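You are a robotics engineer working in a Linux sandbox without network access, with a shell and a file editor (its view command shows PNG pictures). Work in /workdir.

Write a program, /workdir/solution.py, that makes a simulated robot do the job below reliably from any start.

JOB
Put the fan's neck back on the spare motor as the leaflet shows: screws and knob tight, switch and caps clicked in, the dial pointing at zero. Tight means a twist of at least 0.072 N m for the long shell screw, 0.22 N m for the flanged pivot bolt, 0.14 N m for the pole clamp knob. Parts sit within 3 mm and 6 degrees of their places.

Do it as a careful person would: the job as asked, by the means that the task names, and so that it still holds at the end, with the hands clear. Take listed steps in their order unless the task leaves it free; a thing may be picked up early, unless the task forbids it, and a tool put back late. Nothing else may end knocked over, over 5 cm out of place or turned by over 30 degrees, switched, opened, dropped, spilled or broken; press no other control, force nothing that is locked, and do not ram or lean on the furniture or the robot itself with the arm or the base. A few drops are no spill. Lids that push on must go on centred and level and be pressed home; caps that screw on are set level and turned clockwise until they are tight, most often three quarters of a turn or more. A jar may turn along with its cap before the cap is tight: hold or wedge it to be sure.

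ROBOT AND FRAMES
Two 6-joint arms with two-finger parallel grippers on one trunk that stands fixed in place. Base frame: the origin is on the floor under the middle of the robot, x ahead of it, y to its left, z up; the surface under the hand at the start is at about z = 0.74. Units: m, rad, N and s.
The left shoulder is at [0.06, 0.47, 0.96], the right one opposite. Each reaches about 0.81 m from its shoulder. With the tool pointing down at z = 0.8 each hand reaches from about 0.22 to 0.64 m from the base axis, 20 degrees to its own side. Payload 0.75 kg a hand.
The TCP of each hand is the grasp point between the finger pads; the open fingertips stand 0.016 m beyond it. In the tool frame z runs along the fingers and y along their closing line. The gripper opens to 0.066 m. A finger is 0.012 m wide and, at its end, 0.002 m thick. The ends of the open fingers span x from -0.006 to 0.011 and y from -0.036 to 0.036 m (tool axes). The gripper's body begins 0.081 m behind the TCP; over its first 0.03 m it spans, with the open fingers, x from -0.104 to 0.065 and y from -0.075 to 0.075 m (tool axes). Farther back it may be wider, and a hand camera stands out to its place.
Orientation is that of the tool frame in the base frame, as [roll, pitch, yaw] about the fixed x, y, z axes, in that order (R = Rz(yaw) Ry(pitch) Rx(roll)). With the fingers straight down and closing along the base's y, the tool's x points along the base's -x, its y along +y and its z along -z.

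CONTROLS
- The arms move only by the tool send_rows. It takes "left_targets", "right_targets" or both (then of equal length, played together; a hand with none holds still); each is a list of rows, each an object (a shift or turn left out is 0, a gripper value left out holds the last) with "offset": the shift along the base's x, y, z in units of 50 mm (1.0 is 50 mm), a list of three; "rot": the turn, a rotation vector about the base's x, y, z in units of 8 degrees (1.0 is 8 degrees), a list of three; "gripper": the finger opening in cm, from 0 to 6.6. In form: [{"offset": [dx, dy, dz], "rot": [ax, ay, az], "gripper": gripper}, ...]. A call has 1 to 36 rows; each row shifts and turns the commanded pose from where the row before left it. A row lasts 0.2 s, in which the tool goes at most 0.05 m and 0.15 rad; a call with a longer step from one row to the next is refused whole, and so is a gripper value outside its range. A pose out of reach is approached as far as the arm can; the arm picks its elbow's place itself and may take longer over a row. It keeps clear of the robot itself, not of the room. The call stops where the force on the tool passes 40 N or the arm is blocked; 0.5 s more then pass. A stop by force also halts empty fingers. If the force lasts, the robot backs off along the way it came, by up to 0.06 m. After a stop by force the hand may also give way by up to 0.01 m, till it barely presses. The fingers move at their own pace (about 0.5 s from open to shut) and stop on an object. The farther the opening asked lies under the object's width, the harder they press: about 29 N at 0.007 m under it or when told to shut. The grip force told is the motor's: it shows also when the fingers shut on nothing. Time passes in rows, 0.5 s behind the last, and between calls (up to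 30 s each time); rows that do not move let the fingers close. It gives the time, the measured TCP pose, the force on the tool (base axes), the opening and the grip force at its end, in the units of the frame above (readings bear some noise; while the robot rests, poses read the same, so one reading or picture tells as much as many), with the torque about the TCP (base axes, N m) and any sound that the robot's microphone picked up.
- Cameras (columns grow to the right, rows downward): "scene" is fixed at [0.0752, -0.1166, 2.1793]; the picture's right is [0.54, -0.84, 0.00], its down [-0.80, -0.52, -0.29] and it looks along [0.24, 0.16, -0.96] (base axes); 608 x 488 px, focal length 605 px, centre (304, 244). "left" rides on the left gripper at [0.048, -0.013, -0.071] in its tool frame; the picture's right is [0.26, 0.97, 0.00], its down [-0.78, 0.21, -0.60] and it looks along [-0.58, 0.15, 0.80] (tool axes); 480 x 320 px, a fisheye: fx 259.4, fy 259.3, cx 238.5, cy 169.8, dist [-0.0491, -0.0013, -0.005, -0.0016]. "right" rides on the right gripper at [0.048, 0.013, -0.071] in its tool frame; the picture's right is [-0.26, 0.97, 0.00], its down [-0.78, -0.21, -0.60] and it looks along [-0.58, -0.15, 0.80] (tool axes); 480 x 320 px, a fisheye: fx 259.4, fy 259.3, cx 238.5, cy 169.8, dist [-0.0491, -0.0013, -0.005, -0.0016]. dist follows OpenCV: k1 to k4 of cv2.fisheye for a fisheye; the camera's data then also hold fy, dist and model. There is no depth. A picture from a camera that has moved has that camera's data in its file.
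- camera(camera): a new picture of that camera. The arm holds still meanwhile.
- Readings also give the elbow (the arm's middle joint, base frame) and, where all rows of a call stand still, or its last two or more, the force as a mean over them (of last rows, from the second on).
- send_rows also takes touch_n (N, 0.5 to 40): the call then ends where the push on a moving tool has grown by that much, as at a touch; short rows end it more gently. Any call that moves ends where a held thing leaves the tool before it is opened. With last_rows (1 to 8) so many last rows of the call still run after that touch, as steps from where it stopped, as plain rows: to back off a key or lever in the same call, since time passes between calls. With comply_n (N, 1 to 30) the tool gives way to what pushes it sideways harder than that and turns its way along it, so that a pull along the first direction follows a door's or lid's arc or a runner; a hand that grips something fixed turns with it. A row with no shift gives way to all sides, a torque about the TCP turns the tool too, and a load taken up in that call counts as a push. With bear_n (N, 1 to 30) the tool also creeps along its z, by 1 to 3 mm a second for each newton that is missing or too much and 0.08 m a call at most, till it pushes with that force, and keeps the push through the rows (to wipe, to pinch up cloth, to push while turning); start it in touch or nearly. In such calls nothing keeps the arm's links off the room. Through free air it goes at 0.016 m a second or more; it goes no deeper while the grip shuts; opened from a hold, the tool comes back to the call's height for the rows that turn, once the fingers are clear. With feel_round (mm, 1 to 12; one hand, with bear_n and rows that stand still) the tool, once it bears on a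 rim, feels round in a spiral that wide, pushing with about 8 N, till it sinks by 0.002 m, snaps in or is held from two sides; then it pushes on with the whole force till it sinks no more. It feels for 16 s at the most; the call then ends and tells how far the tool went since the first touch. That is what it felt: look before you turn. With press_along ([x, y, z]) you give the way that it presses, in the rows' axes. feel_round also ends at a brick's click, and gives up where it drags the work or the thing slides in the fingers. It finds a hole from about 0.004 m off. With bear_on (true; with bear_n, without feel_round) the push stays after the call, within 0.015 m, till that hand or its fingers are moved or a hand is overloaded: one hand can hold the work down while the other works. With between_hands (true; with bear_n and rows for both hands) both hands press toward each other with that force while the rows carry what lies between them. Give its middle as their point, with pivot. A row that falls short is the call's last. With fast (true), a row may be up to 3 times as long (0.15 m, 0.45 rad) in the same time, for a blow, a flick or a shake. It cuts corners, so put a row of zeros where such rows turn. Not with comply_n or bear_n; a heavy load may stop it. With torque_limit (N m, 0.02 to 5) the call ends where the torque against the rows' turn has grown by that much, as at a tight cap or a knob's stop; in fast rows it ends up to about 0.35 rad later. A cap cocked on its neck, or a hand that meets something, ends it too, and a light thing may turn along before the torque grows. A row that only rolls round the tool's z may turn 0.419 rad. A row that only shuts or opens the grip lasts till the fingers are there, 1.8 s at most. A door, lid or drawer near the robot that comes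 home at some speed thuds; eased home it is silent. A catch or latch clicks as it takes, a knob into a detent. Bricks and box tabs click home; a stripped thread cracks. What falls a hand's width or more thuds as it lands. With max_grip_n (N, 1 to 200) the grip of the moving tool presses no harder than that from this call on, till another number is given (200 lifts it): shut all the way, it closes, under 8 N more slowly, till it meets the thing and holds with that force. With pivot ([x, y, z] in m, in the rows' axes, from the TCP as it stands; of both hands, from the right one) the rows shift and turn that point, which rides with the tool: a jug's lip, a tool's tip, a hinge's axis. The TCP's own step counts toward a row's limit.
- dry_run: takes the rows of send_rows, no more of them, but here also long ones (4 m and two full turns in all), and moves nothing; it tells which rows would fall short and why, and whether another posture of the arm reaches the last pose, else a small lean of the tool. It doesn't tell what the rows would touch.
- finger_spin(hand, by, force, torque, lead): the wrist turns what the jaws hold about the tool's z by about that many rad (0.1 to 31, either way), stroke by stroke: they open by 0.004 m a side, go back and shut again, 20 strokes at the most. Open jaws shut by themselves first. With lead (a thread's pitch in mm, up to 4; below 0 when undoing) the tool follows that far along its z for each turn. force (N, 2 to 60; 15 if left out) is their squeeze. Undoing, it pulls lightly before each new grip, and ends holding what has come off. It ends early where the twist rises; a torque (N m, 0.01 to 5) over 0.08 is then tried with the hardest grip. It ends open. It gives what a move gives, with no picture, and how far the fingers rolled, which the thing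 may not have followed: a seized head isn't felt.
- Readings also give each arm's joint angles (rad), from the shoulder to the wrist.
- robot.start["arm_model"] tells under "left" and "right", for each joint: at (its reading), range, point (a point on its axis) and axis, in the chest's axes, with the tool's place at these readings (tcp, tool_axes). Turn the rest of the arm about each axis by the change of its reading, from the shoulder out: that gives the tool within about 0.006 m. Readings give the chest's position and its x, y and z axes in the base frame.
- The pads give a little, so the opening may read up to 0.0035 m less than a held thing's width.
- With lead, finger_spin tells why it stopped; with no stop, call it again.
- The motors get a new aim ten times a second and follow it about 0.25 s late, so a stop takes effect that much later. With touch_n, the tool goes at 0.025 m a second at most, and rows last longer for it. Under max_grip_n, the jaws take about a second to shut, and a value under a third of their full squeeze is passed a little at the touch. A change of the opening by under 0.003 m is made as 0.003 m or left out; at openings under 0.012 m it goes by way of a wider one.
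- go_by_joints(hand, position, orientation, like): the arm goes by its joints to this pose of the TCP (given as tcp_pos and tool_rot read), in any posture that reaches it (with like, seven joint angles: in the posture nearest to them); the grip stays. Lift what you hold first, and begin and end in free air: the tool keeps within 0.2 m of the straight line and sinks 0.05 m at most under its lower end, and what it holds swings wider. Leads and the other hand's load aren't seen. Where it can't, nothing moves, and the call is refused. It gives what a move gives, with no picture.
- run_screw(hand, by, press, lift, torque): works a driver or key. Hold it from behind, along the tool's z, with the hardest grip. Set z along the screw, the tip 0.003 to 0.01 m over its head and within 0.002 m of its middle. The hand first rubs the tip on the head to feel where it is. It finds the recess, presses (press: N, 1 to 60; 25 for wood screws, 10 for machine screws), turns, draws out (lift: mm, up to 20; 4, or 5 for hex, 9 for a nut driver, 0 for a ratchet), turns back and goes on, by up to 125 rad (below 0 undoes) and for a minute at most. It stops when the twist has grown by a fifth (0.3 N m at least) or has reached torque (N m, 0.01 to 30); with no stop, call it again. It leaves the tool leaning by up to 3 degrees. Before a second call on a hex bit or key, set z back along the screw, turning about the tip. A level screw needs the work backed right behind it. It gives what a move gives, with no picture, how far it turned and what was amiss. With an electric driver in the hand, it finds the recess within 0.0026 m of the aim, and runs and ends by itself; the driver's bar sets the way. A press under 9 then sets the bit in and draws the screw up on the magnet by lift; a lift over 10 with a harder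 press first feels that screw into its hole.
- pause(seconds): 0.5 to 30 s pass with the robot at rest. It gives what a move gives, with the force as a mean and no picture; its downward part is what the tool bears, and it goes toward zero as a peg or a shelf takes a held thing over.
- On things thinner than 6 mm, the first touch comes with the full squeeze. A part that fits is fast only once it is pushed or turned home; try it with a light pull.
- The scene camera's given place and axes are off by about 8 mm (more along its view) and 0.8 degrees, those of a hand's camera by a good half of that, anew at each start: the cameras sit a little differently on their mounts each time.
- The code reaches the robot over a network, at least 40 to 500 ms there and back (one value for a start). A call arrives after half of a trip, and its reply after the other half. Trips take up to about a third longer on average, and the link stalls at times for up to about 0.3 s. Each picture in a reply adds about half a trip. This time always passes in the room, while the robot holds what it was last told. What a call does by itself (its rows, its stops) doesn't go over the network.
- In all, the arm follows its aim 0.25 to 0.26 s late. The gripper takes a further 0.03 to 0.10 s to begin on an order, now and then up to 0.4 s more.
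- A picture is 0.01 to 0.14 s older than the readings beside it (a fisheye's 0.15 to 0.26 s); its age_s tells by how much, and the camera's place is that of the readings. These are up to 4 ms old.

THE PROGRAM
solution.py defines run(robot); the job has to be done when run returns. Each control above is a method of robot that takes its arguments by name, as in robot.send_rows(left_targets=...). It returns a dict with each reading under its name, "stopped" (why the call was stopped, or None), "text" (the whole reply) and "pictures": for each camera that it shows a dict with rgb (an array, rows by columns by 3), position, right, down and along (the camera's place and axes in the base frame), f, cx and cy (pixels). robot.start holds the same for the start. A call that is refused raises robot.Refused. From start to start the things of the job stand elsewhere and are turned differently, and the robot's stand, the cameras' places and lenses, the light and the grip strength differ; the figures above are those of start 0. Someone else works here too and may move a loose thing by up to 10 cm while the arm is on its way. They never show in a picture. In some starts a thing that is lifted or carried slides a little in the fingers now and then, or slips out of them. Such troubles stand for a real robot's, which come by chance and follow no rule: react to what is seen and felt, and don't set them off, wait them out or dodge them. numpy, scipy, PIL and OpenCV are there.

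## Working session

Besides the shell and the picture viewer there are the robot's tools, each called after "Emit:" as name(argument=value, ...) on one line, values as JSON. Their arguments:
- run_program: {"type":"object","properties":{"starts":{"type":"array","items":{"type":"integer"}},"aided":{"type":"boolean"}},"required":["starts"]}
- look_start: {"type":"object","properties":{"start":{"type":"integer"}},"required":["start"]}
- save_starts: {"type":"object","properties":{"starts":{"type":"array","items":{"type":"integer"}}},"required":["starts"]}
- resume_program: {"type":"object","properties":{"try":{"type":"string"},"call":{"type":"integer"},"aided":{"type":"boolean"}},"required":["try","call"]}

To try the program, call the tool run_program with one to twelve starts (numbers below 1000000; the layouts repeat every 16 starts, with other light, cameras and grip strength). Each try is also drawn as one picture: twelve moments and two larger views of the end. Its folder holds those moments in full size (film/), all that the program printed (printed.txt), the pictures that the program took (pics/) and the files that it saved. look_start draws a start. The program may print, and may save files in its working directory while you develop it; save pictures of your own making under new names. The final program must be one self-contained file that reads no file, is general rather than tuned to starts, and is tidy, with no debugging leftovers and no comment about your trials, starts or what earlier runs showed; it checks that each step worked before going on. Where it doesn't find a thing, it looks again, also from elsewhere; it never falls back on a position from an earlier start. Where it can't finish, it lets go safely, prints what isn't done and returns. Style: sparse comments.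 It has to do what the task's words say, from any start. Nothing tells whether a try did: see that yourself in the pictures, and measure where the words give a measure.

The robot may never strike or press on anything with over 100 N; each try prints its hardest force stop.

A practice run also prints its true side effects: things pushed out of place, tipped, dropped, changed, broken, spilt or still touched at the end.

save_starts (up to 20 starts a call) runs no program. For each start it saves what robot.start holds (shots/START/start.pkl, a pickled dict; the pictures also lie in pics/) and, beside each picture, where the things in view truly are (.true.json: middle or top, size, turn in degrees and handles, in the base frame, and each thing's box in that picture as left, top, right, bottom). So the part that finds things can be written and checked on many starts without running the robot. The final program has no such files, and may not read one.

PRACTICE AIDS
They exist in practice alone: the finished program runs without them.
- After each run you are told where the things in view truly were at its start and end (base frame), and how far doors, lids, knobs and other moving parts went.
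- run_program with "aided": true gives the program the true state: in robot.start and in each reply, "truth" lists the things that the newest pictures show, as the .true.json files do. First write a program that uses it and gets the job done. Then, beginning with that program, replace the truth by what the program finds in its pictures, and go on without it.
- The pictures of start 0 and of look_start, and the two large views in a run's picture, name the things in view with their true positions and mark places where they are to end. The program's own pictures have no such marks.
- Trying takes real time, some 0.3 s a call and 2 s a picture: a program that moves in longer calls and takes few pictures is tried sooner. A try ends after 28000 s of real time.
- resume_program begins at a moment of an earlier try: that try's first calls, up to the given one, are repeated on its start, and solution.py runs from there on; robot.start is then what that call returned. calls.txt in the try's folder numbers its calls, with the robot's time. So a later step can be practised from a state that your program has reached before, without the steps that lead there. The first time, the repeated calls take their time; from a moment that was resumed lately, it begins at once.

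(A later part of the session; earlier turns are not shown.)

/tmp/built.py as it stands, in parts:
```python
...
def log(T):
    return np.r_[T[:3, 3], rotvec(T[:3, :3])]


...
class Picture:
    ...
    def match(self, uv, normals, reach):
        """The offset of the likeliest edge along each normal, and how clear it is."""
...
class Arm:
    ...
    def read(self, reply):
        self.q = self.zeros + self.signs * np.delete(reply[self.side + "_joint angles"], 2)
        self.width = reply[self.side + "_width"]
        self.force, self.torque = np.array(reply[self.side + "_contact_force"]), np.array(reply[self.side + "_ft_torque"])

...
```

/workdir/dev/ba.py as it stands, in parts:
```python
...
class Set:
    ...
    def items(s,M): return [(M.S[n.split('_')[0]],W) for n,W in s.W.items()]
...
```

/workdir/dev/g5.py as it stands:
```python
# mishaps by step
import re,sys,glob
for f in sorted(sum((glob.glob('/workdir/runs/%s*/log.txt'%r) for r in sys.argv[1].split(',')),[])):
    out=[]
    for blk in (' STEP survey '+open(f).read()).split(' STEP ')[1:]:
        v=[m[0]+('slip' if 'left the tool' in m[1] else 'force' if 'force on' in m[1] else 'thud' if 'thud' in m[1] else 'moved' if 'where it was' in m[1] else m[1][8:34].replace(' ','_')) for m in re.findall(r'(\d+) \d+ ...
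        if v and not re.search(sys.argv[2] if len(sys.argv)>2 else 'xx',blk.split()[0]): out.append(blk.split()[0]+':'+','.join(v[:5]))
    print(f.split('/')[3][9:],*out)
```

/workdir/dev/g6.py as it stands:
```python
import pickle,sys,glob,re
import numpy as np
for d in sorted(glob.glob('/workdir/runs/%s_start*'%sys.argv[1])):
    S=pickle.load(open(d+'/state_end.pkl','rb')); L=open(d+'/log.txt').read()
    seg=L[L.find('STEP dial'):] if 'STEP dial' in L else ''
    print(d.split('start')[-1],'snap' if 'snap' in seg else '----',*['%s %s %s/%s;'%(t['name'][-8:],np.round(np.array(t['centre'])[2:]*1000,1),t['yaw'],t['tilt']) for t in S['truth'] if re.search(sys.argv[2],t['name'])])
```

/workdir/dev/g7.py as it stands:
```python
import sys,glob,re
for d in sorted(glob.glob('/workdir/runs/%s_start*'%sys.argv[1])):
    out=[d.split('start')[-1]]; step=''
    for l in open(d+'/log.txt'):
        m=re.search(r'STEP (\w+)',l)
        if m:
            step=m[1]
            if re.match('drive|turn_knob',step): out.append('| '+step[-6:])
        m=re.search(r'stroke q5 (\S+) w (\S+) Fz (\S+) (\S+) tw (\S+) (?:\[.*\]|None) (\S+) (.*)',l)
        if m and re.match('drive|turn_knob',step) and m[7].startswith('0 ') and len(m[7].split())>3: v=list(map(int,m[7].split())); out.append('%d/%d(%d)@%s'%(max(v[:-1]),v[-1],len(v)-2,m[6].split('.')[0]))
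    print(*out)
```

```bash
cd /workdir; cat src/g_hands.py
```

```text
# ---------------------------------------------------------------- taking and setting down

EMPTY = 1.5 * MM


def peck(misses):
    """How far aside to aim after so many misses."""
    return turn(EZ, 137.5 * misses)[:3, 0] * 0.6 * MM * max(misses % 16 - 2, 0) ** 0.5


def shank_merits(picture, poses):
    """How well a screw's shank lies on edges and ends where they end, for a stack of its poses in the camera's frame."""
    tip, axis = poses[:, None, :3, 3], poses[:, None, :3, 2]
    across, arc = unit(np.cross(tip, axis)) * 2.4 * MM, np.linspace(0, np.pi, 12)[:, None]
    shank, strengths, lengths = tip + axis * np.linspace(0, 34, 40)[:, None] * MM, [], []
    for points in (shank + across, shank - across, tip + across * np.cos(arc) + np.cross(across, axis) * np.sin(arc)):
        uv = picture.project(points)
        steps = np.diff(uv, axis=1)
        strengths.append(sum(picture.support(uv[:, 1:] - steps / 2, steps[..., ::-1] * [1, -1], blur) / 255 for blur in (0, 1)))
        lengths.append(np.linalg.norm(steps, axis=-1))
    usual = (strengths[0] + strengths[1])[:, 15:].mean(1).max() / 2 + 1e-3
    return sum(weight * ((strength / usual - 0.45) * length).sum(1) for strength, length, weight in zip(strengths, lengths, (1, 1, 2)))


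class Hands(Room):
    """Looks, takes parts and sets them down."""

    def parked(self, arm):
        return arm.nominal_joints(pose([0.3, arm.shoulder[1], TABLE + 0.27]) @ DOWN)

    def go(self, arm, T, opening=None):
        for other in self.arms:
            if other is not arm and other.held is None:
                self.park(other)
        q = arm.joints(T)
        if not arm.allows(q):
            raise Trouble("that lies out of reach")
        self.travel(arm, q, opening)

    def park(self, arm):
        if np.abs(arm.q - self.parked(arm))[:3].max() > 0.1:
            self.travel(arm, np.r_[self.parked(arm)[:5], np.clip(arm.q[5], -0.5, 0.5)])

    def sight_bench(self, picture):
        arm = picture.arm
        arm.place(picture)
        search = WIDE_SEARCH if len(arm.sightings) < 10 else {}
        return arm.learn(picture, self.bench.T, arm.compare(picture, self.bench.shape, self.bench.T, self.things(self.bench), **search))

    def look(self, arm):
        picture = arm.picture()
        if arm.held is not None:
            picture.blockers.append((arm.held.shape, inv(arm.eye(None)) @ arm.grasp))
        self.sight_bench(picture)
        return picture

    def refine(self, part, pictures, mm, degrees, blurs=(2, 1)):
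        fit = Fit(part.shape, part.T, part.doubt(part.T, mm, degrees, rolled=10), pictures, self.things(part), blurs)
        note("refine", part, pictures, fit)
        if fit.count > 20 and fit.score > 0.25:
            part.T = fit.T
        return fit

    def check_grasp(self, arm, picture, *guesses):
        """Measures how the held part sits in the fingers. It may have slid there, a big part farther than a small one."""
        def fitted(grasp, blurs, mm, degrees):
            return Fit(part.shape, tool @ grasp, part.doubt(grasp, mm, degrees, PAD), [picture], self.things(), blurs)

        def merit(fit):
            between_pads = part.shape.distance(apply(inv(fit.T) @ tool, pads)).min(1).max() < 1.5 * MM
            return (fit.score - 0.1) * min(fit.count, 1.2 * usual) ** 0.5 * between_pads

        part, tool, slide = arm.held, arm.true(picture.q), min(arm.width / (10 * MM), 2.5)
        pads = np.array([HAND[:18:2, :3] + EY * side * arm.width / 2 for side in (1, -1)])
        picture.blockers.pop()
        fit = fitted(arm.grasp, (2, 1), (0.3 * slide + 0.1, 0.25, 0.3 * slide + 0.1), (1.2, 2.5, 1.5))
        usual = max(fit.count, 40)
        far = [shift(z=z * slide) @ about(PAD, EY * a * DEG) @ arm.grasp for z, a in ((-2.4, 0), (2.4, 0), (4.8, 0), (0, -18), (0, 18))]
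        for grasps, odds in () if part.slender else (((arm.grasp, *guesses), 1.2), (far, 1.4)):
            slid = max((fitted(grasp, (3, 2, 1), (slide - 0.3, 0.3, slide - 0.3), (1.7 * slide, 10, 2.5)) for grasp in grasps), key=merit)
            if merit(slid) > odds * merit(fit) + 0.5:
                fit = slid
        note("grasp", part, [picture], fit, tool @ arm.grasp)
        if fit.count > 15 and fit.score > 0.2:
            arm.grasp = inv(tool) @ fit.T
        elif arm.width < EMPTY:
            raise Trouble(f"the {part.name} isn't in the fingers")
        picture.blockers.append((part.shape, inv(arm.eye(None)) @ arm.grasp))

    def check_screw(self, arm):
        """Measures how a held screw hangs, from either side of where the hand is, since the hole below would pass for its tip."""
        part, here, pictures = arm.held, arm.tool, []
        for side in (1, -1):
            arm.glide(here @ shift(y=13 * side), rest=1)
            pictures.append(self.look(arm))
        pitches, yaws = (a.ravel() * DEG for a in np.meshgrid(np.arange(-40, 40.1, 0.5), np.arange(-4, 4.1, 0.4)))
        grasps = pose(PAD) @ spun(0, yaws) @ spun(1, pitches) @ pose(-PAD) @ arm.grasp
        merits = sum(shank_merits(picture, inv(arm.eye(None)) @ grasps) for picture in pictures)
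        grasp = grasps[(merits - 2 * np.log1p((pitches / (5 * DEG)) ** 2)).argmax()]
        riding = [copy.copy(picture) for picture in pictures]
        for picture in riding:
            picture.T, picture.blockers = arm.eye(arm.q), picture.blockers[:2]
        fit = Fit(part.shape, arm.tool @ grasp, part.doubt(grasp, 0.3, (0.5, 0.7, 1.5), PAD), riding, [], (), (2, 1.5))
        note("grasp", part, riding, fit, arm.tool @ arm.grasp, "merit %.0f" % merits.max())
        arm.grasp = inv(arm.tool) @ fit.T
        return pictures

    def seat_of(self, key):
        seat = SEATS[key]
        return self.parts.get(seat.base, self.bench).T @ seat.T

    def check_seat(self, arm, key):
        """Measures afresh what the hand holds and the shell that bears a part's seat."""
        if arm.held is not None and arm.held.slender:
            pictures = self.check_screw(arm)
        else:
            pictures = [self.look(arm)]
            if arm.held is not None:
                self.check_grasp(arm, *pictures)
        if SEATS[key].base:
            shell, level = self.parts[SEATS[key].base], self.seat_of(SEATS[key].base)
            shell.T = level @ exp(log(inv(level) @ shell.T) * [1, 1, 0.5, 0.5, 0.5, 1])
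            self.refine(shell, pictures, (0.4, 0.7, 0.2), 0.3)
        return pictures

    def hover(self, arm, T, opening, least=25 * MM):
        """The lowest pose over T from which the hand can travel; where straight up lies out of reach, the shoulder alone lifts it."""
        heights = least + np.arange(0, 60, 5) * MM
        q = arm.joints(np.array([lifted(T, height) for height in heights]))
        q = np.where(arm.allows(q)[:, None], q, arm.joints(T) - np.outer(heights / REACH, np.eye(6)[1]))
        above = arm.true(q[self.clearance(arm, q, opening, self.things(), arm.load, 18 * MM).argmax()])
        return above if apply(T, PAD)[2] > TABLE + 62 * MM or self.in_hole(arm, T) else self.aslant(arm, T, opening, above)

    def in_hole(self, arm, T):
        return arm.held is not None and self.distance(apply(T, arm.load), [(self.bench.shape, self.bench.T)]).min() < -3 * MM

    def aslant(self, arm, T, opening, above):
        """Where something overhangs the way from T to a pose above, the end of a better way."""
        def spare(end):
            q = arm.joints(np.array([between(T, end, share) for share in np.linspace(0, 1, 21)]))
            return self.clearance(arm, q, opening, self.things(), arm.load, 18 * MM) - (arm.stretch(q) > REACH) - ~arm.allows(q[-1])

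        def worth(end):
            room = spare(end)
            return np.minimum(room - 5 * MM, 0).sum() + room[-1] / 2 - norm((end - T)[:3, 3]) / 30

        room = spare(above)
        if room.min() > min(room[0], 4 * MM) - 1 * MM:
            return above
        ways = itertools.product((30, 45, 65), (25, 45, 70), range(0, 360, 30))
        return max([above, *(pose(turn(EZ, yaw)[:3, :3] @ [aside, 0, up] * MM) @ T for up, aside, yaw in ways)], key=worth)

    def stance(self, point, tip=TIP, hover=30 * MM, arms=None, roll=0.0):
        """The arm and the pose with which a tip of the tool reaches a point most upright."""
        aslant = pose(R=rot(np.cross(unit(tip + EZ * self.busy.links[2]), EZ))) @ pose(-tip)
        for lean in np.arange(0, 30, 0.5):
            for arm in sorted(arms or self.arms, key=lambda arm: norm(point - arm.shoulder)):
                T = pose(point) @ turn(EZ, heading(point - arm.shoulder)) @ turn(EY, -lean) @ DOWN @ spun(2, roll) @ aslant
                if arm.stretch(arm.joints(lifted(T, hover))) < REACH - 3 * MM:
                    return arm, T
        raise Trouble("that lies out of reach")

    def roomiest(self, arm, T, least, most, things, enough=2 * MM):
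        """The widest opening for which the fingers have room."""
        openings = np.minimum(np.linspace(most, least, 7), WIDEST)
        return openings[self.clearance(arm, np.tile(arm.joints(T), (7, 1)), openings, things, enough=enough).round(4).argmax()]

    def come_down(self, arm, T, above, point=PAD, opening=None, within=0.45 * MM):
        """Stops a height over T, from where a dip takes a point of the tool to its place."""
        q = arm.joints(T)
        before = arm.true(q + np.eye(6)[1] * above / arm.jacobian(q, point)[2, 1])
        if arm.height(before) > 12 * MM:
            arm.glide(lifted(before, 8 * MM), 12 * MM, opening=opening)
        if opening is not None or norm(apply(before - arm.tool, point)) > 2.5 * MM:
            arm.glide(before, 3 * MM, opening=opening)
        arm.settle(T, point, within)
        note("settled", arm, T, point)

    def lies_so(self, arm, part):
        """Measures a loose part from close by; tells whether it lies the way round that it was thought to."""
        pictures = [self.look(arm)]
        fit = self.refine(part, pictures, (1.5, 1.5, 0.5), (0.7, 0.7, 3))
        rivals = [Fit(part.shape, T, part.doubt(T, (1.5, 1.5, 0.5), (0.7, 0.7, 3)), pictures, self.things(part), (2, 1))
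                  for T in (part.T @ other for other in part.mistaken) if part.resting(T)[2, :3] @ T[2, :3] > 0.9]
        best = max([fit, *rivals], key=lambda rival: rival.score * (rival.count > 0.7 * fit.count))
        if best.score > max(1.12 * fit.score, 0.35):
            note("refine", part, pictures, best, part.T, "REVERSED")
            part.T = part.facing(best.T, part.T)
            return False
        if fit.score < 0.19:
            raise Trouble(f"the {part.name} isn't where it was")
        return True

    def take(self, part, take):
        """Picks a part up, unless it proves to lie otherwise than the grip was chosen for."""
        arm, before, width = take.arm, part.T, part.widths[take.grip]
        above = self.hover(arm, lifted(take.tool, 10 * MM), min(take.opening + 4 * MM, WIDEST), 20 * MM)
        self.go(arm, above, self.roomiest(arm, above, take.opening, WIDEST, self.things(), 15 * MM))
        if not self.lies_so(arm, part):
            return False
        T = part.T @ inv(before) @ take.tool
        if part.fold > 4 or not arm.allows(arm.joints(T)):
            T = pose(apply(T, PAD) - apply(take.tool, PAD)) @ take.tool
        opening = self.roomiest(arm, T, take.opening - 2 * MM, take.opening + 9 * MM, self.things(part))
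        self.come_down(arm, T, 5 * MM, opening=opening, within=0.7 * MM)
        arm.dip(T)
        arm.grip(0)
        note("gripped", arm, T, PAD)
        if arm.width < 0.5 * width - 4 * MM or arm.width > take.opening:
            raise Trouble(f"the {part.name} isn't in the fingers")
        lying = inv(arm.tool) @ part.T
        grip = max(part.turns @ part.grips[take.grip], key=lambda grip: np.trace(lying @ grip))
        arm.held, arm.grasp = part, pose((apply(lying @ grip, PAD) - PAD) * [1, 0, 1]) @ inv(grip)
        if self.in_hole(arm, arm.tool):
            arm.draw_out(18 * MM, 3 * MM)
        arm.glide(self.hover(arm, lifted(T, arm.height(T)), width, 30 * MM - arm.height(T)), 10 * MM, rest=1)
        self.check_grasp(arm, self.look(arm), lying)
        return True

    def placing(self, arm, poses, lead, costs=0, leans=(2, 4, 6)):
        """The handiest of some poses for the held part, or None. At need it leans about its point `lead`, as if turned in the fingers."""
        for lean, rise in ((0, 1), (0, 4), *((lean, 4) for lean in leans)):
            tools = np.concatenate([poses @ inv(arm.grasp) @ about(apply(arm.grasp, lead), EY * way * lean * DEG) for way in (1, -1)])
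            cost = self.effort(arm, lifted(tools, rise * MM), arm.width + 4 * MM, self.things(), 35).reshape(2, -1) + costs
            if np.isfinite(cost).any():
                return tools[(cost.ravel() + 0.05 * np.abs(arm.joints(tools)[:, 5] - arm.q[5])).argmin()] @ arm.grasp
        return None

    def sink(self, arm, depth, point=PAD, pace=4 * MM):
        """Lowers the tool straight by a depth, or till it bears."""
        T = lifted(arm.tool, -depth)
        for _ in range(20):
            left = arm.height(T)
            if left < 4 * MM or arm.bears():
                break
            arm.glide(lifted(T, max(left - pace, 2 * MM)), 2 * MM, free=False)
            note("sink", arm, T, PAD)
        return arm.dip(T, point, 2)

    def press(self, arm, force, point):
        """Bears straight down through a point of the tool till a click or a force, then eases off."""
        aim = arm.aim
        with contextlib.suppress(Trouble):
            for _ in range(8):
                missing = force - arm.force[2]
                if missing < 1.5 or arm.clicked:
                    break
                arm.play([arm.aim - arm.jacobian(arm.q, point)[2] * min(0.8 * missing, 10) / STIFFNESS])
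                note("press", arm, arm.tool, PAD)
            arm.play([aim])

    def withdraw(self, arm):
        """Opens the jaws a little, lifts them clear and opens them as far as there is room."""
        T = arm.tool
        arm.grip(self.roomiest(arm, T, arm.width + 6 * MM, arm.width + 14 * MM, self.things()))
        if arm.held is not None:
            arm.held.T, arm.held = T @ arm.grasp, None
        above = self.hover(arm, T, WIDEST, 25 * MM)
        arm.glide(above, 8 * MM)
        arm.grip(self.roomiest(arm, above, arm.width, WIDEST, self.things(), 10 * MM))

    def set_down(self, arm, stops):
        """Sets the held part down at the best of the stops, and makes sure of how it lies."""
        part, (poses, _, remaining) = arm.held, stops
        costs = np.repeat(np.minimum(remaining, 30), part.fold)
        goal = self.placing(arm, np.concatenate(poses), part.shape.middle, costs, (4, 8, 15, 25, 40, 60))
        T = self.stance(poses[0, 0, :3, 3], arms=[arm])[1] if goal is None else goal @ inv(arm.grasp)
        jaws = HAND[:, :3] + HAND[:, 3:4] * EY * arm.width
        T = lifted(T, TABLE - min(apply(T @ arm.grasp, part.points)[:, 2].min(), apply(T, jaws)[:, 2].min()))
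        self.go(arm, self.hover(arm, T, arm.width))
        self.come_down(arm, T, 5 * MM, within=3 * MM)
        arm.dip(lifted(T, -1 * MM), ticks=2)
        self.withdraw(arm)
        part.T = part.settled(part.T, TABLE)
        if self.refine(part, [self.look(arm)], (2, 2, 0.1), (0.1, 0.1, 5)).score < 0.25:
            raise Trouble(f"the {part.name} doesn't lie as it was set down")
```

```bash
cd /workdir; cat src/e_parts.py src/f_room.py
```

```text
# ---------------------------------------------------------------- the parts

ROUND = 24
# Redness and brightness beside the table's wood.
BLACK, WHITE, GREY, STEEL, RED, BROWN, ORANGE = (0, -1.8), (0, 0.9), (0, 0.4), (0, 0), (0.85, -0.9), (0.35, -0.9), (0.35, -0.3)


def hand_points():
    """Points of the shut right hand: place, the way it goes as the jaws open, and the room that it needs."""
    rows = []
    for side, z in itertools.product((1, -1), (15.6, 12, 8, 3, -3, -10, -19, -30, -41)):
        s = (15.6 - z) / 56.6
        for x, y in itertools.product(np.linspace(-3.4 - 16 * s, 8.6 + 12.4 * s, 3), (5 * s, 2 + 19 * s)):
            rows.append((x, side * y, z, side, 0.6 + 4 * s))
    rows += [(x, side * y, -53, side, 6) for side in (1, -1) for x in (-22, 0, 23) for y in (5, 21)]
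    rows += [(x, side * 15, -66, side, 12) for side in (1, -1) for x in (-12, 12)]
    rows += [(x, y, -86, 0, 15.5) for x in (-7, 7) for y in np.linspace(-65, 65, 9)]
    rows += [(x, y, z, 0, 20) for y in (-9, 9) for x, z in ((-93, -100), (-80, -116))]
    rows += [(-52, 0, -118, 0, 22), (-22, 0, -115, 0, 25), (-5, 0, -115, 0, 21), (54, 15, -80, 0, 14), (35, 8, -88, 0, 7)]
    rows += [(0, 0, z, 0, 37) for z in (-152, -178)]
    return np.array(rows) * [MM, MM, MM, 0.5, MM]


HAND = hand_points()


def pinch(z, width, x=0.0, across=(0,), dislike=0.0, askew=0):
    """Places where the pads can close on a part: frame (closing along its y), width, a cost, and how far askew will do to fetch it."""
    return [(shift(x, 0, z) @ (turn(EZ, a) if np.isscalar(a) else a), width * MM, dislike, askew) for a in across]


class Thing:
    """A shape, and T, where it is believed to be."""

    def __init__(self, shape, T=None):
        self.shape, self.T, self.sure = shape, T, False


class Part(Thing):
    """A loose part, the ways it can rest and those it may be set down in.

    It fits again after 1 / fold of a turn about its z, and looks the same after that or after 1 / looks of a turn.
    From afar its pose may be `mistaken` by some other turns. A slender one is held so that the camera sees its tip, and needs a steady hand.
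    """

    def __init__(self, name, shape, fold, colour, pinches, rests=(0,), stays=None, looks=None, mistaken=(), slender=False):
        super().__init__(shape)
        self.name, self.fold, self.colour, self.mistaken, self.slender = name, fold, colour, mistaken, slender
        self.fitted, self.wound, self.misses = False, 0.0, 0
        self.turns, self.alike = (spun(2, np.arange(n) * 2 * np.pi / n) for n in (fold, looks or fold))
        points = np.vstack([shape.edges(eye)[:, :3] for eye in (EX, EY)])
        self.points = points[np.unique((points / (0.13 * shape.radius)).round(), axis=0, return_index=True)[1]]
        leans = [[turn(EY, r) if np.isscalar(r) else r for r in ways] for ways in (rests, stays or rests[:1])]
        self.rests, self.stays = ([lifted(R, -(points @ R[2, :3]).min()) for R in ways] for ways in leans)
        grips = [(F @ turn(EZ, flip) @ turn(EY, tilt) @ DOWN @ pose(-PAD), *rest)
                 for F, *rest in pinches for flip in ((0, 180) if fold % 2 or F[2, 1] or F[0, 3] else (0,)) for tilt in np.arange(-180, 180, 7.5)]
        grips = [g for g in grips if shape.distance(apply(g[0], HAND[:, :3] + HAND[:, 3:4] * EY * (g[1] + 2 * MM))).min() > 0]
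        grips = [g for g in grips if not slender or inv(g[0])[0, 3] > 6 * MM]
        self.grips, self.widths, self.dislikes, self.askews = map(np.array, zip(*grips))

    def facing(self, T, earlier):
        """Of the poses that look like T, the one that is most like an earlier one, above all in its x axis."""
        return max(T @ self.alike, key=lambda T: (T * earlier)[:3, :2].sum(0) @ (3, 1))

    def resting(self, T):
        """The rest that is nearest to a pose."""
        return max(np.concatenate([rest @ self.alike for rest in self.rests]), key=lambda rest: T[2, :3] @ rest[2, :3])

    def same_side_up(self, A, B):
        return ((self.resting(A) @ self.turns)[:, 2, :3] @ self.resting(B)[2, :3]).max() > 0.999

    def settled(self, T, floor):
        """The pose in which it comes to rest when let go at T."""
        rest = self.resting(T)
        R = T @ inv(rest)
        rest = turn(EZ, heading([R[0, 0] + R[1, 1], R[1, 0] - R[0, 1]])) @ rest
        return pose([*(apply(T, self.shape.middle) - apply(rest, self.shape.middle))[:2], floor]) @ rest

    def bite(self, tools, widths):
        """For some tool poses, how far from their tips both jaws still meet the part."""
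        depths, shares = np.arange(1, 17, 1.5) * MM, np.array([[0.47, 0.4], [-0.47, -0.4]])
        tools = (inv(self.T) @ tools @ pose(TIP + PAD * EX))[:, None, None, None, :3]
        points = tools[..., 3] + tools[..., 1] * (widths[:, None, None] * shares)[..., None, None] - tools[..., 2] * depths[:, None]
        return np.where(self.shape.distance(points) < 0, depths, 0.5 * MM).max((2, 3)).min(1)

    def doubt(self, T, mm, degrees, point=None, rolled=0):
        """Covariance in the part's frame, from deviations about its middle or a point, in the axes that T is given in."""
        A = adjoint(inv(T) @ pose(apply(T, self.shape.middle) if point is None else point))
        A[5] *= self.fold != ROUND
        return A @ spread(mm, degrees) @ A.T + spread(0, (0, 0, rolled * (4 < self.fold < ROUND)))


def make_parts():
    around, flat = np.arange(0, 180, 30), turn(EX, 90)
    tumbles = [about(13.8 * MM * EZ, axis * np.pi / 2) for axis in (EX, -EX, 2 * EX, EY, -EY)]
    screws = [Part(f"{side} shell screw", screw_shape(), ROUND, STEEL, pinch(42.5, 8.2) + pinch(42, 8.2, -2.9, dislike=2)
                   + pinch(24, 4.8, -1.2, dislike=1, askew=40), (87,), slender=True) for side in ("left", "right")]
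    return dict(
        ring=Part("tilt ring", ring_shape(), ROUND, BLACK, pinch(5, 37.4) + pinch(7, 37.4, dislike=0.3)),
        lower=Part("lower shell", lower_shape(), 1, WHITE, pinch(28, 38.6, -59), (0, 180)),
        switch=Part("switch", switch_shape(), 1, BROWN, pinch(18, 27.5, across=(0, 90))
                    + pinch(14, 27.5, across=(0, 90), dislike=0.5, askew=20), (0, 90), (0, -90), looks=4, mistaken=tumbles),
        terminal=Part("terminal block", terminal_shape(), 2, ORANGE,
                      pinch(16, 13.4, askew=40) + pinch(16, 31.4, across=(90,)), (0, flat, 90)),
        capacitor=Part("capacitor", capacitor_shape(), 2, BLACK, pinch(21, 13.6, askew=40) + pinch(21, 31.7, across=(90,)), (0, flat)),
        sleeve=Part("pole sleeve", sleeve_shape(), ROUND, BLACK, pinch(0, 31.8, askew=40) + pinch(0, 52, 11, (flat,), 1, 10)
                    + pinch(-17, 31.8, dislike=1, askew=20) + pinch(17, 31.8, dislike=1, askew=20)
                    + pinch(-22, 7, 13.5, (90,), 3, 60) + pinch(22, 7, 13.5, (90,), 3, 60), (90, 0)),
        upper=Part("upper shell", upper_shape(), 1, WHITE, pinch(25, 14.4, -79.5, (90,))),
        screw1=screws[0],
        screw2=screws[1],
        washer=Part("washer", washer_shape(), ROUND, RED, pinch(3.6, 27.4) + pinch(5, 27.4, dislike=0.3) + pinch(6, 27.4, dislike=1)),
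        bolt=Part("pivot bolt", bolt_shape(), ROUND, STEEL, pinch(25, 20.8) + pinch(14, 4.6, dislike=1, askew=50)
                  + pinch(26.5, 8, -7, (turn(EY, 19) @ flat,), dislike=2, askew=20), (71, 180), (71, 90)),
        bush=Part("cord bush", bush_shape(), ROUND, BLACK, pinch(13, 15.8), (0, 90, 180), (0, 90)),
        cap=Part("pivot cap", cap_shape(), ROUND, GREY, pinch(8, 34.6)),
        knob=Part("clamp knob", knob_shape(), 8, BLACK, pinch(22, 29.6, across=(0, 15, 30), askew=20)
                  + pinch(18.5, 29.6, across=(0, 22), dislike=1), (51, 90, 0, 180, 148), (51, 86)),
        dial=Part("dial", dial_shape(), 1, BLACK, pinch(18, 6.4) + pinch(8, 34, across=around, dislike=0.3)),
    )


class Seat:
    """Where a part goes on its base part. Its point `lead` meets the rim `entry` millimetres higher, and is surely in below `inside`.

    It is let go `drop` above its place. `push` is the height of its top and the opening of the fingers that press on it.
    In a `shallow` seat a part only stays once it has clicked.
    """

    def __init__(self, base, T, entry, inside, lead=(0, 0, 0), drop=0.0, push=(), thread=None, shallow=False):
        self.base, self.T, self.push, self.thread, self.shallow = base, T, [v * MM for v in push], thread, shallow
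        self.entry, self.inside, self.lead, self.drop = entry * MM, inside * MM, np.array(lead) * MM, drop * MM


class Thread:
    """The twist that a fastener needs, its pitch and turns, the height of its recess if any, and where the fingertips hold it."""

    def __init__(self, torque, pitch, turns, head, level, width, flanged=False):
        self.torque, self.turns, self.flanged = torque, turns, flanged
        self.pitch, self.head, self.level, self.opening = np.array([pitch, head, level, width + 8.5]) * MM

    def proud(self, wound):
        """How far it still stands out after some turns."""
        return max(self.turns - wound, 0) * self.pitch


# In the leaflet's order.
SEATS = dict(
    ring=Seat(None, shift(0, 0, 57.7), 21.5, 17),
    lower=Seat(None, shift(-71.7, 0, 46), 13, 10, (71.7, 0, 20.5)),
    switch=Seat("lower", shift(0, 0, 9.7) @ turn(EZ, -90), 5, 4.2, push=(27.7, 14)),
    terminal=Seat("lower", shift(26.5, 0, 9.7) @ turn(EZ, 90), 5, 2.5),
    capacitor=Seat("lower", shift(-26.5, 0, 9.7) @ turn(EZ, 90), 5, 2.5),
    sleeve=Seat("lower", shift(-77, 0, 29.6) @ turn(EY, 90), 16, 13, drop=5),
    upper=Seat("lower", shift(0, 0, 30), 13, 10),
    screw1=Seat("upper", shift(0, 34.8, -10.8), 40.3, 20, drop=5, thread=Thread(0.072, 0.8, 6.1, 43.9, 41.8, 8.2)),
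    screw2=Seat("upper", shift(0, -34.8, -10.8), 40.3, 20, drop=5, thread=Thread(0.072, 0.8, 6.1, 43.9, 41.8, 8.2)),
    washer=Seat(None, shift(0, 0, 75.9), 3.5, 2.3),
    bolt=Seat(None, shift(0, 0, 56.3), 23, 16, drop=12, thread=Thread(0.22, 0.9, 6.5, 29.3, 25.3, 9.2, flanged=True)),
    bush=Seat("upper", shift(30.3, 0, 30.1), 6.3, 4.2, push=(17.8, 8), shallow=True),
    cap=Seat(None, shift(0, 0, 75.2), 10, 7, push=(14, 12)),
    knob=Seat("upper", shift(-79.5, 0, 20), 11, 8, drop=5, thread=Thread(0.14, 1.1, 5, 0, 17.5, 31)),
    dial=Seat("upper", shift(0, 0, 30.5) @ turn(EZ, 90), 6.5, 6.5, push=(22.9, 0)),
)


# ---------------------------------------------------------------- finding a way

FAR = 40 * MM


def lattice(low, high, step):
    """Points on the table, rows along x and columns along y."""
    x, y = np.meshgrid(np.arange(low[0], high[0], step), np.arange(low[1], high[1], step), indexing="ij")
    return np.stack([x, y, np.full(x.shape, TABLE)], -1)


Take = collections.namedtuple("Take", "cost arm grip tool opening", defaults=[None] * 4)


class Room:
    """What stands where, and which moves keep clear of it."""

    def __init__(self, robot):
        self.robot = robot
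        self.arms = [Arm(robot, "left"), Arm(robot, "right")]
        fixtures = cradle_shape() + stands_shape()
        self.wood = fixtures + Shape([box(*TOP, (-20, 0))])
        self.bench = Thing(fixtures + motor_shape() + surroundings_shape())
        self.leaflet = Thing(leaflet_shape())
        self.trunk = Thing(Shape([box((-150, 182), 1260, (700, 832))]), np.eye(4))
        self.parts = make_parts()
        self.driver = Part("screwdriver", driver_shape(), 4, None, pinch(109, 27), (95,))
        self.hand, self.busy = hand_shape(), self.arms[0]
        self.random = np.random.default_rng(0)

    def things(self, *but):
        """All that stands round the busy hand, among it the other hand if that holds something out."""
        but += (self.busy.held,)
        found = [(p.shape, p.T) for p in (self.bench, self.leaflet, self.trunk, self.driver, *self.parts.values()) if p.T is not None and p not in but]
        return found + [(self.hand, arm.tool) for arm in self.arms if arm.held is not None and arm is not self.busy]

    def free_arms(self):
        return [arm for arm in self.arms if arm.held is None]

    def distance(self, points, things, limit=FAR):
        """From points to the nearest of the things, up to a limit."""
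        flat = points.reshape(-1, 3)
        out = np.full(len(flat), limit)
        for shape, T in things:
            ids = np.flatnonzero(((flat - apply(T, shape.middle)) ** 2).sum(1) < (shape.radius + limit) ** 2)
            local = apply(inv(T), flat[ids])
            close = (local.max(0, initial=-9) > shape.lows - limit) & (local.min(0, initial=9) < shape.highs + limit)
            for i in np.flatnonzero(close.all(1)):
                near = ((local > shape.lows[i] - limit) & (local < shape.highs[i] + limit)).all(1)
                if near.any():
                    out[ids[near]] = np.minimum(out[ids[near]], shape.solids[i].distance(local[near]))
        return out.reshape(points.shape[:-1])

    def clearance(self, arm, q, opening, things, load=None, enough=10 * MM):
        """The least room to spare around the hand, the forearm and a load, for a stack of joint values."""
        elbow, wrist, tool = (arm.base(arm.errors) @ T for T in arm.chain(q + arm.errors[6:12]))
        local = HAND[:, :3] + HAND[:, 3:4] * EY * (np.zeros(len(q)) + opening)[:, None, None]
        local[..., 1] *= -np.sign(arm.shoulder[1])
        needs = HAND[:, 4]
        if load is not None:
            local, needs = np.concatenate([local, np.tile(load, (len(q), 1, 1))], 1), np.r_[needs, np.zeros(len(load))]
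        points = local @ tool[:, :3, :3].transpose(0, 2, 1) + tool[:, None, :3, 3]
        forearm = wrist[:, None, :3, 3] + np.linspace(0, 0.7, 7)[:, None] * (elbow - wrist)[:, None, :3, 3]
        points, needs = np.concatenate([points, forearm], 1), np.r_[needs, np.linspace(41, 52, 7) * MM]
        spare = np.minimum((points[..., 2] - TABLE - needs + 4 * np.maximum(points[..., 2] - TABLE - needs, 0)).min(1), enough)
        for group in (needs < 11 * MM, needs >= 11 * MM):
            gaps = self.distance(points[:, group], things, needs[group].max() + enough) - needs[group]
            spare = np.minimum(spare, gaps.min(1))
        return spare

    def effort(self, arm, tools, openings, things, sloping=14, least=0.0):
        """A cost for each tool pose; infinite where the hand can't come down to it or its jaws slope too much."""
        cost = np.full(len(tools), np.inf)
        tilt, slope = np.arccos(np.clip(-tools[:, 2, 2], -1, 1)) / DEG, np.abs(tools[:, 2, 1]) / (sloping * DEG)
        ids = np.flatnonzero((tilt < 63) & (slope < 1))
        q, above = arm.joints(tools[ids]), arm.joints(lifted(tools[ids], 35 * MM))
        stretch = np.maximum(arm.stretch(q), arm.stretch(above))
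        cost[ids] = ((tilt[ids] / 32) ** 2 + 5 * slope[ids] ** 2 + 0.03 * q[:, 5] ** 2 + np.exp((0.2 - q[:, 4]) / 0.12)
                     + 2 * np.exp((stretch - REACH) / (8 * MM)))
        ok = arm.allows(q) & arm.allows(above) & (np.abs(q[:, 5]) < 2.9) & (stretch < REACH - 3 * MM)
        for joints, weight in ((q, 0.6), (above, 0.4)):
            if ok.any():
                spare = self.clearance(arm, joints[ok], (np.zeros(len(tools)) + openings)[ids[ok]], things, enough=5 * MM)
                cost[ids[ok]] += weight * (1 - spare / (5 * MM)) ** 2 + np.minimum(spare / MM, 0) ** 2
                ok[ok] = spare >= least
        cost[ids[~ok]] = np.inf
        return cost

    def grip_costs(self, part, poses, things, seated=False):
        """For each arm and each of a part's grips the least cost over equivalent poses, and the tool pose that has it."""
        tools, openings = np.concatenate(poses[:, None] @ part.grips), np.tile(part.widths, len(poses)) + (4 if seated else 9) * MM
        cost = np.array([self.effort(arm, tools, openings, things) for arm in self.arms])
        if seated and part.slender:
            cost += [arm.unsteadiness(arm.joints(tools)) for arm in self.arms]
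        cost = cost.reshape(2, len(poses), -1)
        return cost.min(1) + part.dislikes / 2, tools[cost.argmin(1) * len(part.grips) + range(len(part.grips))]

    def snatch_costs(self, arm, part, pads, grips, changes, things):
        """Costs, tool poses and openings for grips that are skewed, sloped, pitched and shifted by shares of what they bear."""
        skews, slopes, widths = changes[:, 0] * part.askews[grips] * DEG, changes[:, 1] * 30 * DEG, part.widths[grips]
        headings, aslant = np.arctan2(pads[:, 1, 1], pads[:, 0, 1]), np.arccos(np.cos(skews) * np.cos(slopes))
        tools = spun(2, headings + skews) @ spun(1, slopes) @ spun(2, -headings) @ pads @ spun(1, changes[:, 2] * 6 * DEG)
        tools[:, :3, 3] = pads[:, :3, 3] + (tools[:, :3, 0] * changes[:, 3:4] + tools[:, :3, 2] * changes[:, 4:]) * widths[:, None] / 4
        tools, openings = tools @ pose(-PAD), np.minimum((widths + 14 * MM * np.sin(aslant)) / np.cos(aslant) + 7 * MM, WIDEST)
        cost = self.effort(arm, tools, openings, [*things, (part.shape, part.T)], 32, -15 * MM)
        ok = np.isfinite(cost)
        cost += part.dislikes[grips] + (skews / 0.45) ** 2 + 2 * (changes[:, 3:] ** 2).sum(1)
        cost[ok] += (5 * MM / part.bite(tools[ok], widths[ok])) ** 2
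        ok = cost < cost.min() + 5
        if ok.any():
            cost[ok] += np.minimum((self.clearance(arm, arm.joints(tools[ok]), widths[ok], things, enough=1 * MM) / MM - 1) ** 2, 5)
        return cost, tools, openings

    def snatch(self, part, things, rounds=9):
        """The cheapest way found to take a part, be it askew or off its middle, which will do for moving it to a better place."""
        pads, best = (part.T @ part.turns)[:, None] @ part.grips @ pose(PAD), Take(25)
        upright = np.argwhere((pads[..., 2, 2] < -0.4) & (np.abs(pads[..., 2, 1]) < 0.14 + np.abs(pads[..., 2, 1]).min(0)))
        for arm in sorted(self.free_arms(), key=lambda arm: norm(arm.shoulder - part.T[:3, 3])) if len(upright) else ():
            picks, changes = upright[:0], np.zeros((0, 5))
            for tries in range(rounds):
                if best.cost < 1.5 + 0.4 * tries:
                    break
                varied = np.repeat(changes, 20, 0) + self.random.normal(0, 0.12, (20 * len(changes), 5))
                picks = np.vstack([np.repeat(picks, 20, 0), self.random.choice(upright, 1500 if len(picks) or not tries else 20000)])
                changes = np.vstack([np.clip(varied, -1, 1), self.random.uniform(-1, 1, (len(picks) - len(varied), 5)) ** (1 if tries else 3)])
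                cost, tools, openings = self.snatch_costs(arm, part, pads[tuple(picks.T)], picks[:, 1], changes, things)
                if cost.min() < best.cost:
                    best = Take(cost.min(), arm, *(values[cost.argmin()] for values in (picks[:, 1], tools, openings)))
                kept = cost.argsort()[:min(np.isfinite(cost).sum(), 25)]
                picks, changes = picks[kept], changes[kept]
        return best if best.arm else Take(np.inf)

    def stops(self, part, seats, things, sides=(0, 0.07, -0.07, 0.22, -0.2)):
        """Ways to set a part down at roomy places: the equivalent poses, their grips' costs, and the cost from there to a seat."""
        front = apply(self.bench.T, EX * TOP[0][0] * MM)[0]
        points = lattice((max(front + 0.05, 0.26), -0.36), (0.48, 0.55), 0.01).reshape(-1, 3)
        room = self.distance(points + np.array([3, 60])[:, None, None] * MM * EZ, things, part.shape.radius + 32 * MM).min(0)
        stays = [(stay, 5 * abs(stay[2, 2] - part.resting(stay)[2, 2])) for stay in part.stays]
        if not any(part.same_side_up(part.T, stay) for stay in part.stays):
            stays.append((part.resting(part.T), 2))
        stops, dislikes = [], []
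        for side in sides:
            spot = points[(5 * room - np.hypot(points[:, 0] - 0.32, points[:, 1] - side)).argmax()]
            room = room - (np.linalg.norm(points - spot, axis=1) < 0.045)
            for stay, dislike in stays:
                for yaw in np.arange(0, 360 / (part.fold if abs(stay[2, 2]) > 0.99 else 1), 45):
                    T = turn(EZ, yaw) @ stay
                    stops.append(pose(spot - apply(T, part.shape.middle) * [1, 1, 0]) @ T @ part.turns)
                    dislikes.append(1 + dislike)
        there = np.array([self.grip_costs(part, poses, things)[0] for poses in stops])
        onward = self.grip_costs(part, seats, self.things(part), seated=True)[0]
        for _ in range(3):
            remaining = (there + onward).min((1, 2)) + dislikes
            onward = np.minimum(onward, (there + remaining[:, None, None]).min(0))
        return np.array(stops), there, remaining

    def route(self, part, seats):
        """How to take a part on its cheapest way to a seat, and the stops if it has to be set down between."""
        things, stops = self.things(part), None
        first, tools = self.grip_costs(part, part.T @ part.turns, things)
        total = first + self.grip_costs(part, seats, things, seated=True)[0]
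        if total.min() > 1.5:
            stops = _, there, remaining = self.stops(part, seats, things)
            via = first + (there + remaining[:, None, None]).min(0)
            moved = remaining[[part.same_side_up(part.T, T) for T in stops[0][:, 0]]].min() + 2
            if moved < min(via.min(), total.min()):
                take = self.snatch(part, things)
                if take.cost + moved < min(via.min(), total.min()):
                    return take, stops
            total, stops = (via, stops) if via.min() < total.min() else (total, None)
        side, grip = np.unravel_index(total.argmin(), total.shape)
        return Take(first[side, grip] if np.isfinite(total.min()) else np.inf, self.arms[side], grip,
                    tools[side, grip], part.widths[grip] + 7 * MM), stops

    def way(self, arm, goal, width):
        """A path to joint values over and round whatever stands between."""
        load, things = arm.load, self.things()
        ends = self.clearance(arm, np.array([arm.q, goal]), width, things, load, 25 * MM)
        ways = []
        for swing, rise in itertools.product((0, 0.3, -0.3), (0, 0.06, 0.12, 0.2, 0.3, 0.45, 0.6)):
            stops = [arm.q, *(np.clip(q + rise * np.array([swing, -1, 0, 0, 1, 0]), *arm.limits) for q in (arm.q, goal) if rise), goal]
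            path = sum((arm.paced(a, b) for a, b in zip(stops, stops[1:])), [])
            fine = np.vstack([np.linspace(a, b, 2, endpoint=False) for a, b in zip([arm.q, *path], path)])
            gone = np.r_[0, np.cumsum(np.abs(np.diff(fine, axis=0)) @ [0.5, 0.5, 0.35, 0.2, 0.2, 0.1])]
            wanted = np.minimum(np.minimum(ends[0] + gone / 5, ends[1] + (gone[-1] - gone) / 5), 25 * MM) - 3 * MM
            spare = self.clearance(arm, fine, width, things, load, 25 * MM)
            if spare.min() > min(ends.min(), 0) - 3 * MM:
                if (spare > wanted).all():
                    return path
                ways.append(((spare - wanted / 2).min() + spare.min(), path))
        if not ways:
            raise Trouble("there is no clear way")
        return max(ways, key=lambda way: way[0])[1]

    def travel(self, arm, goal, opening=None):
        self.busy = arm
        if opening is not None and opening < arm.width - 8 * MM:
            arm.grip(opening)
        arm.follow(self.way(arm, goal, max(arm.width, opening or 0)), opening, free=False)
        arm.nudge(np.zeros(6))
```

```bash
cd /workdir; cat > dev/g10.py <<'EOF'
import sys,glob,re,collections
out=collections.defaultdict(list)
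for run in sys.argv[1:]:
    for f in sorted(glob.glob(f'/workdir/runs/{run}_start*/log.txt')):
        L=open(f).read().splitlines()
        for i in range(len(L)-1):
            a,b=L[i],L[i+1]
            ma=re.match(r'(\d+) \S+ refine (.*?) n (\d+) score (\S+) .*est-true (\S+) tilt (\S+)',a); mb=re.match(r'(\d+) \S+ refine (.*?) n (\d+) score (\S+) .*est-true (\S+) tilt (\S+)',b)
            if ma and mb and ma[1]==mb[1] and ma[2]==mb[2] and 'REVERSED' not in b:
                e=[float(x) for x in ma[5].split(',')]
                err=sum(x*x for x in e)**.5
                out[ma[2]].append((float(ma[4]),float(mb[4]),err,f.split('/')[-2][-7:]+':'+ma[1]))
for k,v in out.items():
    v.sort()
    print(k,len(v))
    print('   ',' '.join('%.2f/%.2f%s'%(a,b,'(%.0f)'%e if e>2.5 else '') for a,b,e,_ in v))
EOF
python dev/g10.py 038 039 040; python dev/g6.py 040 dial; python dev/g7.py 040
```

```text
tilt ring 32
    0.40/0.56 0.41/0.42 0.44/0.45 0.44/0.57 0.44/0.60 0.45/0.59 0.46/0.41 0.46/0.56 0.46/0.57 0.46/0.58 0.46/0.58 0.47/0.47 0.47/0.47 0.47/0.59 0.47/0.61 0.48/0.54 0.48/0.58 0.48/0.62 0.49/0.56 0.50/0.60 0.50/0.61 0.51/0.59 0.51/0.59 0.51/0.61 0.52/0.60 0.52/0.63 0.53/0.60 0.53/0.64 0.55/0.56 0.56/0.63 0.59/0.64 0.60/0.61
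lower shell 29
    0.51/0.51 0.52/0.52 0.52/0.52 0.54/0.54 0.54/0.54 0.54/0.54 0.57/0.57 0.57/0.57 0.57/0.57 0.57/0.57 0.58/0.58 0.58/0.58 0.58/0.58 0.58/0.58 0.59/0.59 0.59/0.59 0.59/0.60 0.60/0.60 0.60/0.61 0.60/0.61 0.61/0.61 0.61/0.61 0.62/0.62 0.62/0.62 0.62/0.62 0.62/0.64 0.63/0.63 0.64/0.65 0.65/0.66
switch 2
    0.22/0.20(20) 0.29/0.20(25)
terminal block 19
    0.54/0.57 0.56/0.60 0.57/0.60 0.58/0.53 0.58/0.63 0.59/0.51 0.60/0.62 0.61/0.60 0.61/0.61 0.61/0.68 0.62/0.57 0.64/0.63 0.65/0.63 0.66/0.67 0.66/0.67 0.68/0.65 0.70/0.71 0.70/0.71 0.72/0.72
capacitor 19
    0.27/0.35 0.30/0.35 0.32/0.37 0.37/0.36 0.37/0.40 0.37/0.42 0.39/0.40 0.42/0.43 0.42/0.49 0.43/0.43 0.43/0.46 0.43/0.49 0.45/0.43 0.48/0.48 0.50/0.53 0.51/0.49 0.53/0.53 0.60/0.61 0.65/0.58
pole sleeve 23
    0.25/0.49(3) 0.31/0.48(3) 0.32/0.54(5) 0.39/0.46(3) 0.41/0.56 0.42/0.48 0.43/0.49 0.43/0.57 0.45/0.54 0.51/0.50 0.51/0.51 0.55/0.62 0.57/0.57 0.58/0.58 0.61/0.60 0.61/0.64 0.62/0.63 0.65/0.71 0.66/0.66 0.67/0.66(3) 0.67/0.68 0.74/0.66 0.81/0.81
upper shell 19
    0.23/0.25(16) 0.38/0.42 0.46/0.46 0.48/0.49 0.48/0.49 0.50/0.50 0.50/0.50 0.50/0.52 0.50/0.54 0.51/0.50 0.51/0.51 0.52/0.53 0.54/0.53 0.54/0.55 0.54/0.55 0.55/0.54 0.55/0.55 0.56/0.55 0.57/0.58
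left shell screw 28
    0.02/0.13(271) 0.03/0.12(130) 0.09/0.11(172) 0.09/0.22(174) 0.11/0.19(168) 0.13/0.13(173) 0.17/0.21(139) 0.24/0.41(16) 0.28/0.29(17) 0.29/0.32 0.30/0.40 0.30/0.48(15) 0.32/0.35 0.32/0.38 0.32/0.46 0.33/0.29 0.34/0.32(8) 0.34/0.40(3) 0.35/0.30 0.39/0.35 0.39/0.41 0.40/0.42 0.40/0.49(19) 0.41/0.39 0.43/0.22 0.43/0.43 0.46/0.42 0.52/0.34
right shell screw 27
    0.02/0.08(126) 0.02/0.15(123) 0.03/0.08(121) 0.04/0.24(121) 0.05/0.41(183) 0.06/0.13(186) 0.21/0.37(18) 0.26/0.25 0.26/0.49(17) 0.28/0.36 0.31/0.42 0.33/0.46 0.34/0.35 0.40/0.44 0.42/0.43 0.42/0.48 0.43/0.45 0.45/0.45 0.46/0.45 0.47/0.48 0.47/0.55 0.48/0.47 0.49/0.52 0.50/0.40 0.52/0.51 0.52/0.53 0.54/0.62(4)
washer 19
    0.39/0.47 0.42/0.47 0.47/0.52 0.48/0.55 0.49/0.51 0.49/0.54 0.50/0.48 0.52/0.53 0.52/0.56 0.52/0.56 0.52/0.59 0.53/0.54 0.54/0.52 0.54/0.56 0.54/0.57 0.55/0.57 0.58/0.59 0.60/0.60 0.60/0.61
pivot bolt 18
    0.41/0.43 0.42/0.44 0.43/0.50 0.44/0.45 0.46/0.46 0.46/0.54 0.49/0.52 0.54/0.57 0.63/0.67 0.70/0.67 0.70/0.74 0.75/0.79 0.76/0.75 0.79/0.82 0.80/0.79 0.81/0.81 0.81/0.82 0.83/0.84
clamp knob 17
    0.16/0.51 0.26/0.28 0.30/0.32 0.38/0.30 0.39/0.42 0.40/0.32 0.42/0.39 0.42/0.42 0.43/0.44 0.44/0.42 0.44/0.46 0.44/0.48 0.48/0.50 0.49/0.49 0.49/0.51 0.50/0.48 0.55/0.52
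dial 11
    0.50/0.51 0.50/0.53 0.50/0.56 0.50/0.57 0.52/0.53 0.52/0.55 0.53/0.53 0.54/0.53 0.54/0.55 0.54/0.57 0.55/0.58
pivot cap 1
    0.37/0.36
160 snap ter dial [858.] -88.0/0;
161 snap ter dial [858.] -90.0/0;
162 snap ter dial [858.] -89.0/0;
163 snap ter dial [858.] -92.0/0;
164 snap ter dial [858.] -91.0/0;
166 snap ter dial [858.] -91.0/0;
167 snap ter dial [858.] -91.0/0;
168 snap ter dial [858.] -90.0/0;
169 snap ter dial [858.] -91.0/0;
172 ---- ter dial [751.] -119.0/0;
173 snap ter dial [858.] -90.0/0;
213 ---- ter dial [751.] -80.0/0;
160 | screw1 15/10(6)@-112 28/23(9)@-138 | screw2 23/18(10)@-140 | e_bolt 43/36(4)@114 | n_knob 17/4(23)@-14 17/4(22)@36 37/34(10)@-53
161 | screw1 25/16(12)@-151 | screw2 23/23(10)@-150 | e_bolt 44/39(6)@124 | n_knob 16/6(22)@-55 11/0(21)@-5 54/41(6)@-46
162 | screw1 22/18(7)@-87 | screw2 27/14(10)@-151 | e_bolt 49/45(8)@-52 | n_knob 16/9(21)@-102 16/8(21)@-36 40/40(9)@-150
163 | screw1 26/17(11)@-100 | screw2 25/18(8)@-104 | e_bolt 45/43(10)@-106 | n_knob 20/10(27)@-65 18/8(24)@-10 37/37(4)@-39
164 | screw1 24/17(8)@-90 | screw2 27/25(6)@-60 | e_bolt 44/50(9)@-104 | n_knob 11/-2(19)@-10 18/-2(23)@50 40/29(12)@-58
166 | screw1 32/20(7)@-96 | screw2 26/24(12)@62 | e_bolt 43/39(5)@23 | n_knob 13/-1(21)@-21 17/-3(21)@41 36/36(4)@5
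167 | screw1 23/22(10)@-92 | screw2 27/27(11)@-35 | e_bolt 47/48(7)@110 | n_knob 11/-2(19)@77 14/-4(21)@138 33/32(5)@98
168 | screw1 21/24(8)@-91 | screw2 23/24(11)@-124 | e_bolt 45/39(5)@124 | n_knob 16/-3(22)@120 14/6(21)@-179 40/36(13)@120
169 | screw1 28/23(8)@-104 | screw2 23/20(10)@-92 | e_bolt 49/48(6)@141 | n_knob 19/-2(23)@-55 16/12(21)@3 38/38(5)@-41
172 | e_bolt 44/42(6)@104
173 | screw1 6/4(6)@-165 9/-2(13)@28 25/24(10)@-37 | screw2 24/16(9)@-75 | e_bolt 47/-4(23)@41 9/-1(13)@34 80/65(17)@22 | n_knob 13/0(21)@161 12/-1(21)@-155 63/65(7)@179
213
```

```bash
cd /workdir; python dev/g5.py 040 | cut -c1-260
```

```text
160
161 ring:116the_tilt_ring_isn't_in_the,143slip lower:207slip
162
163 capacitor:450the_capacitor_doesn't_lie_ sleeve:531slip upper:597slip bolt:1089the_pivot_bolt_isn't_in_th
164 ring:75moved
166 bolt:834the_pivot_bolt_isn't_in_th knob:1453the_clamp_knob_doesn't_lie
167 knob:1214the_clamp_knob_doesn't_lie
168 bush:1169moved
169 washer:742the_washer_isn't_in_the_fi
172 sleeve:306slip,342there_is_no_clear_way upper:439slip screw1:686moved,739the_left_shell_screw_doesn turn_screw1:896something_is_in_the_hand's turn_screw1:959the_left_shell_screw_isn't,1054moved,1054moved screw2:1154moved,1259the_right_shell_screw_does,1338
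173 ring:84moved turn_screw1:544slip,551slip bolt:1040force,1094force,1097slip turn_bolt:1200slip
213 lower:135the_pivot_bolt_isn't_in_th,157force,180force,199force,217force
```

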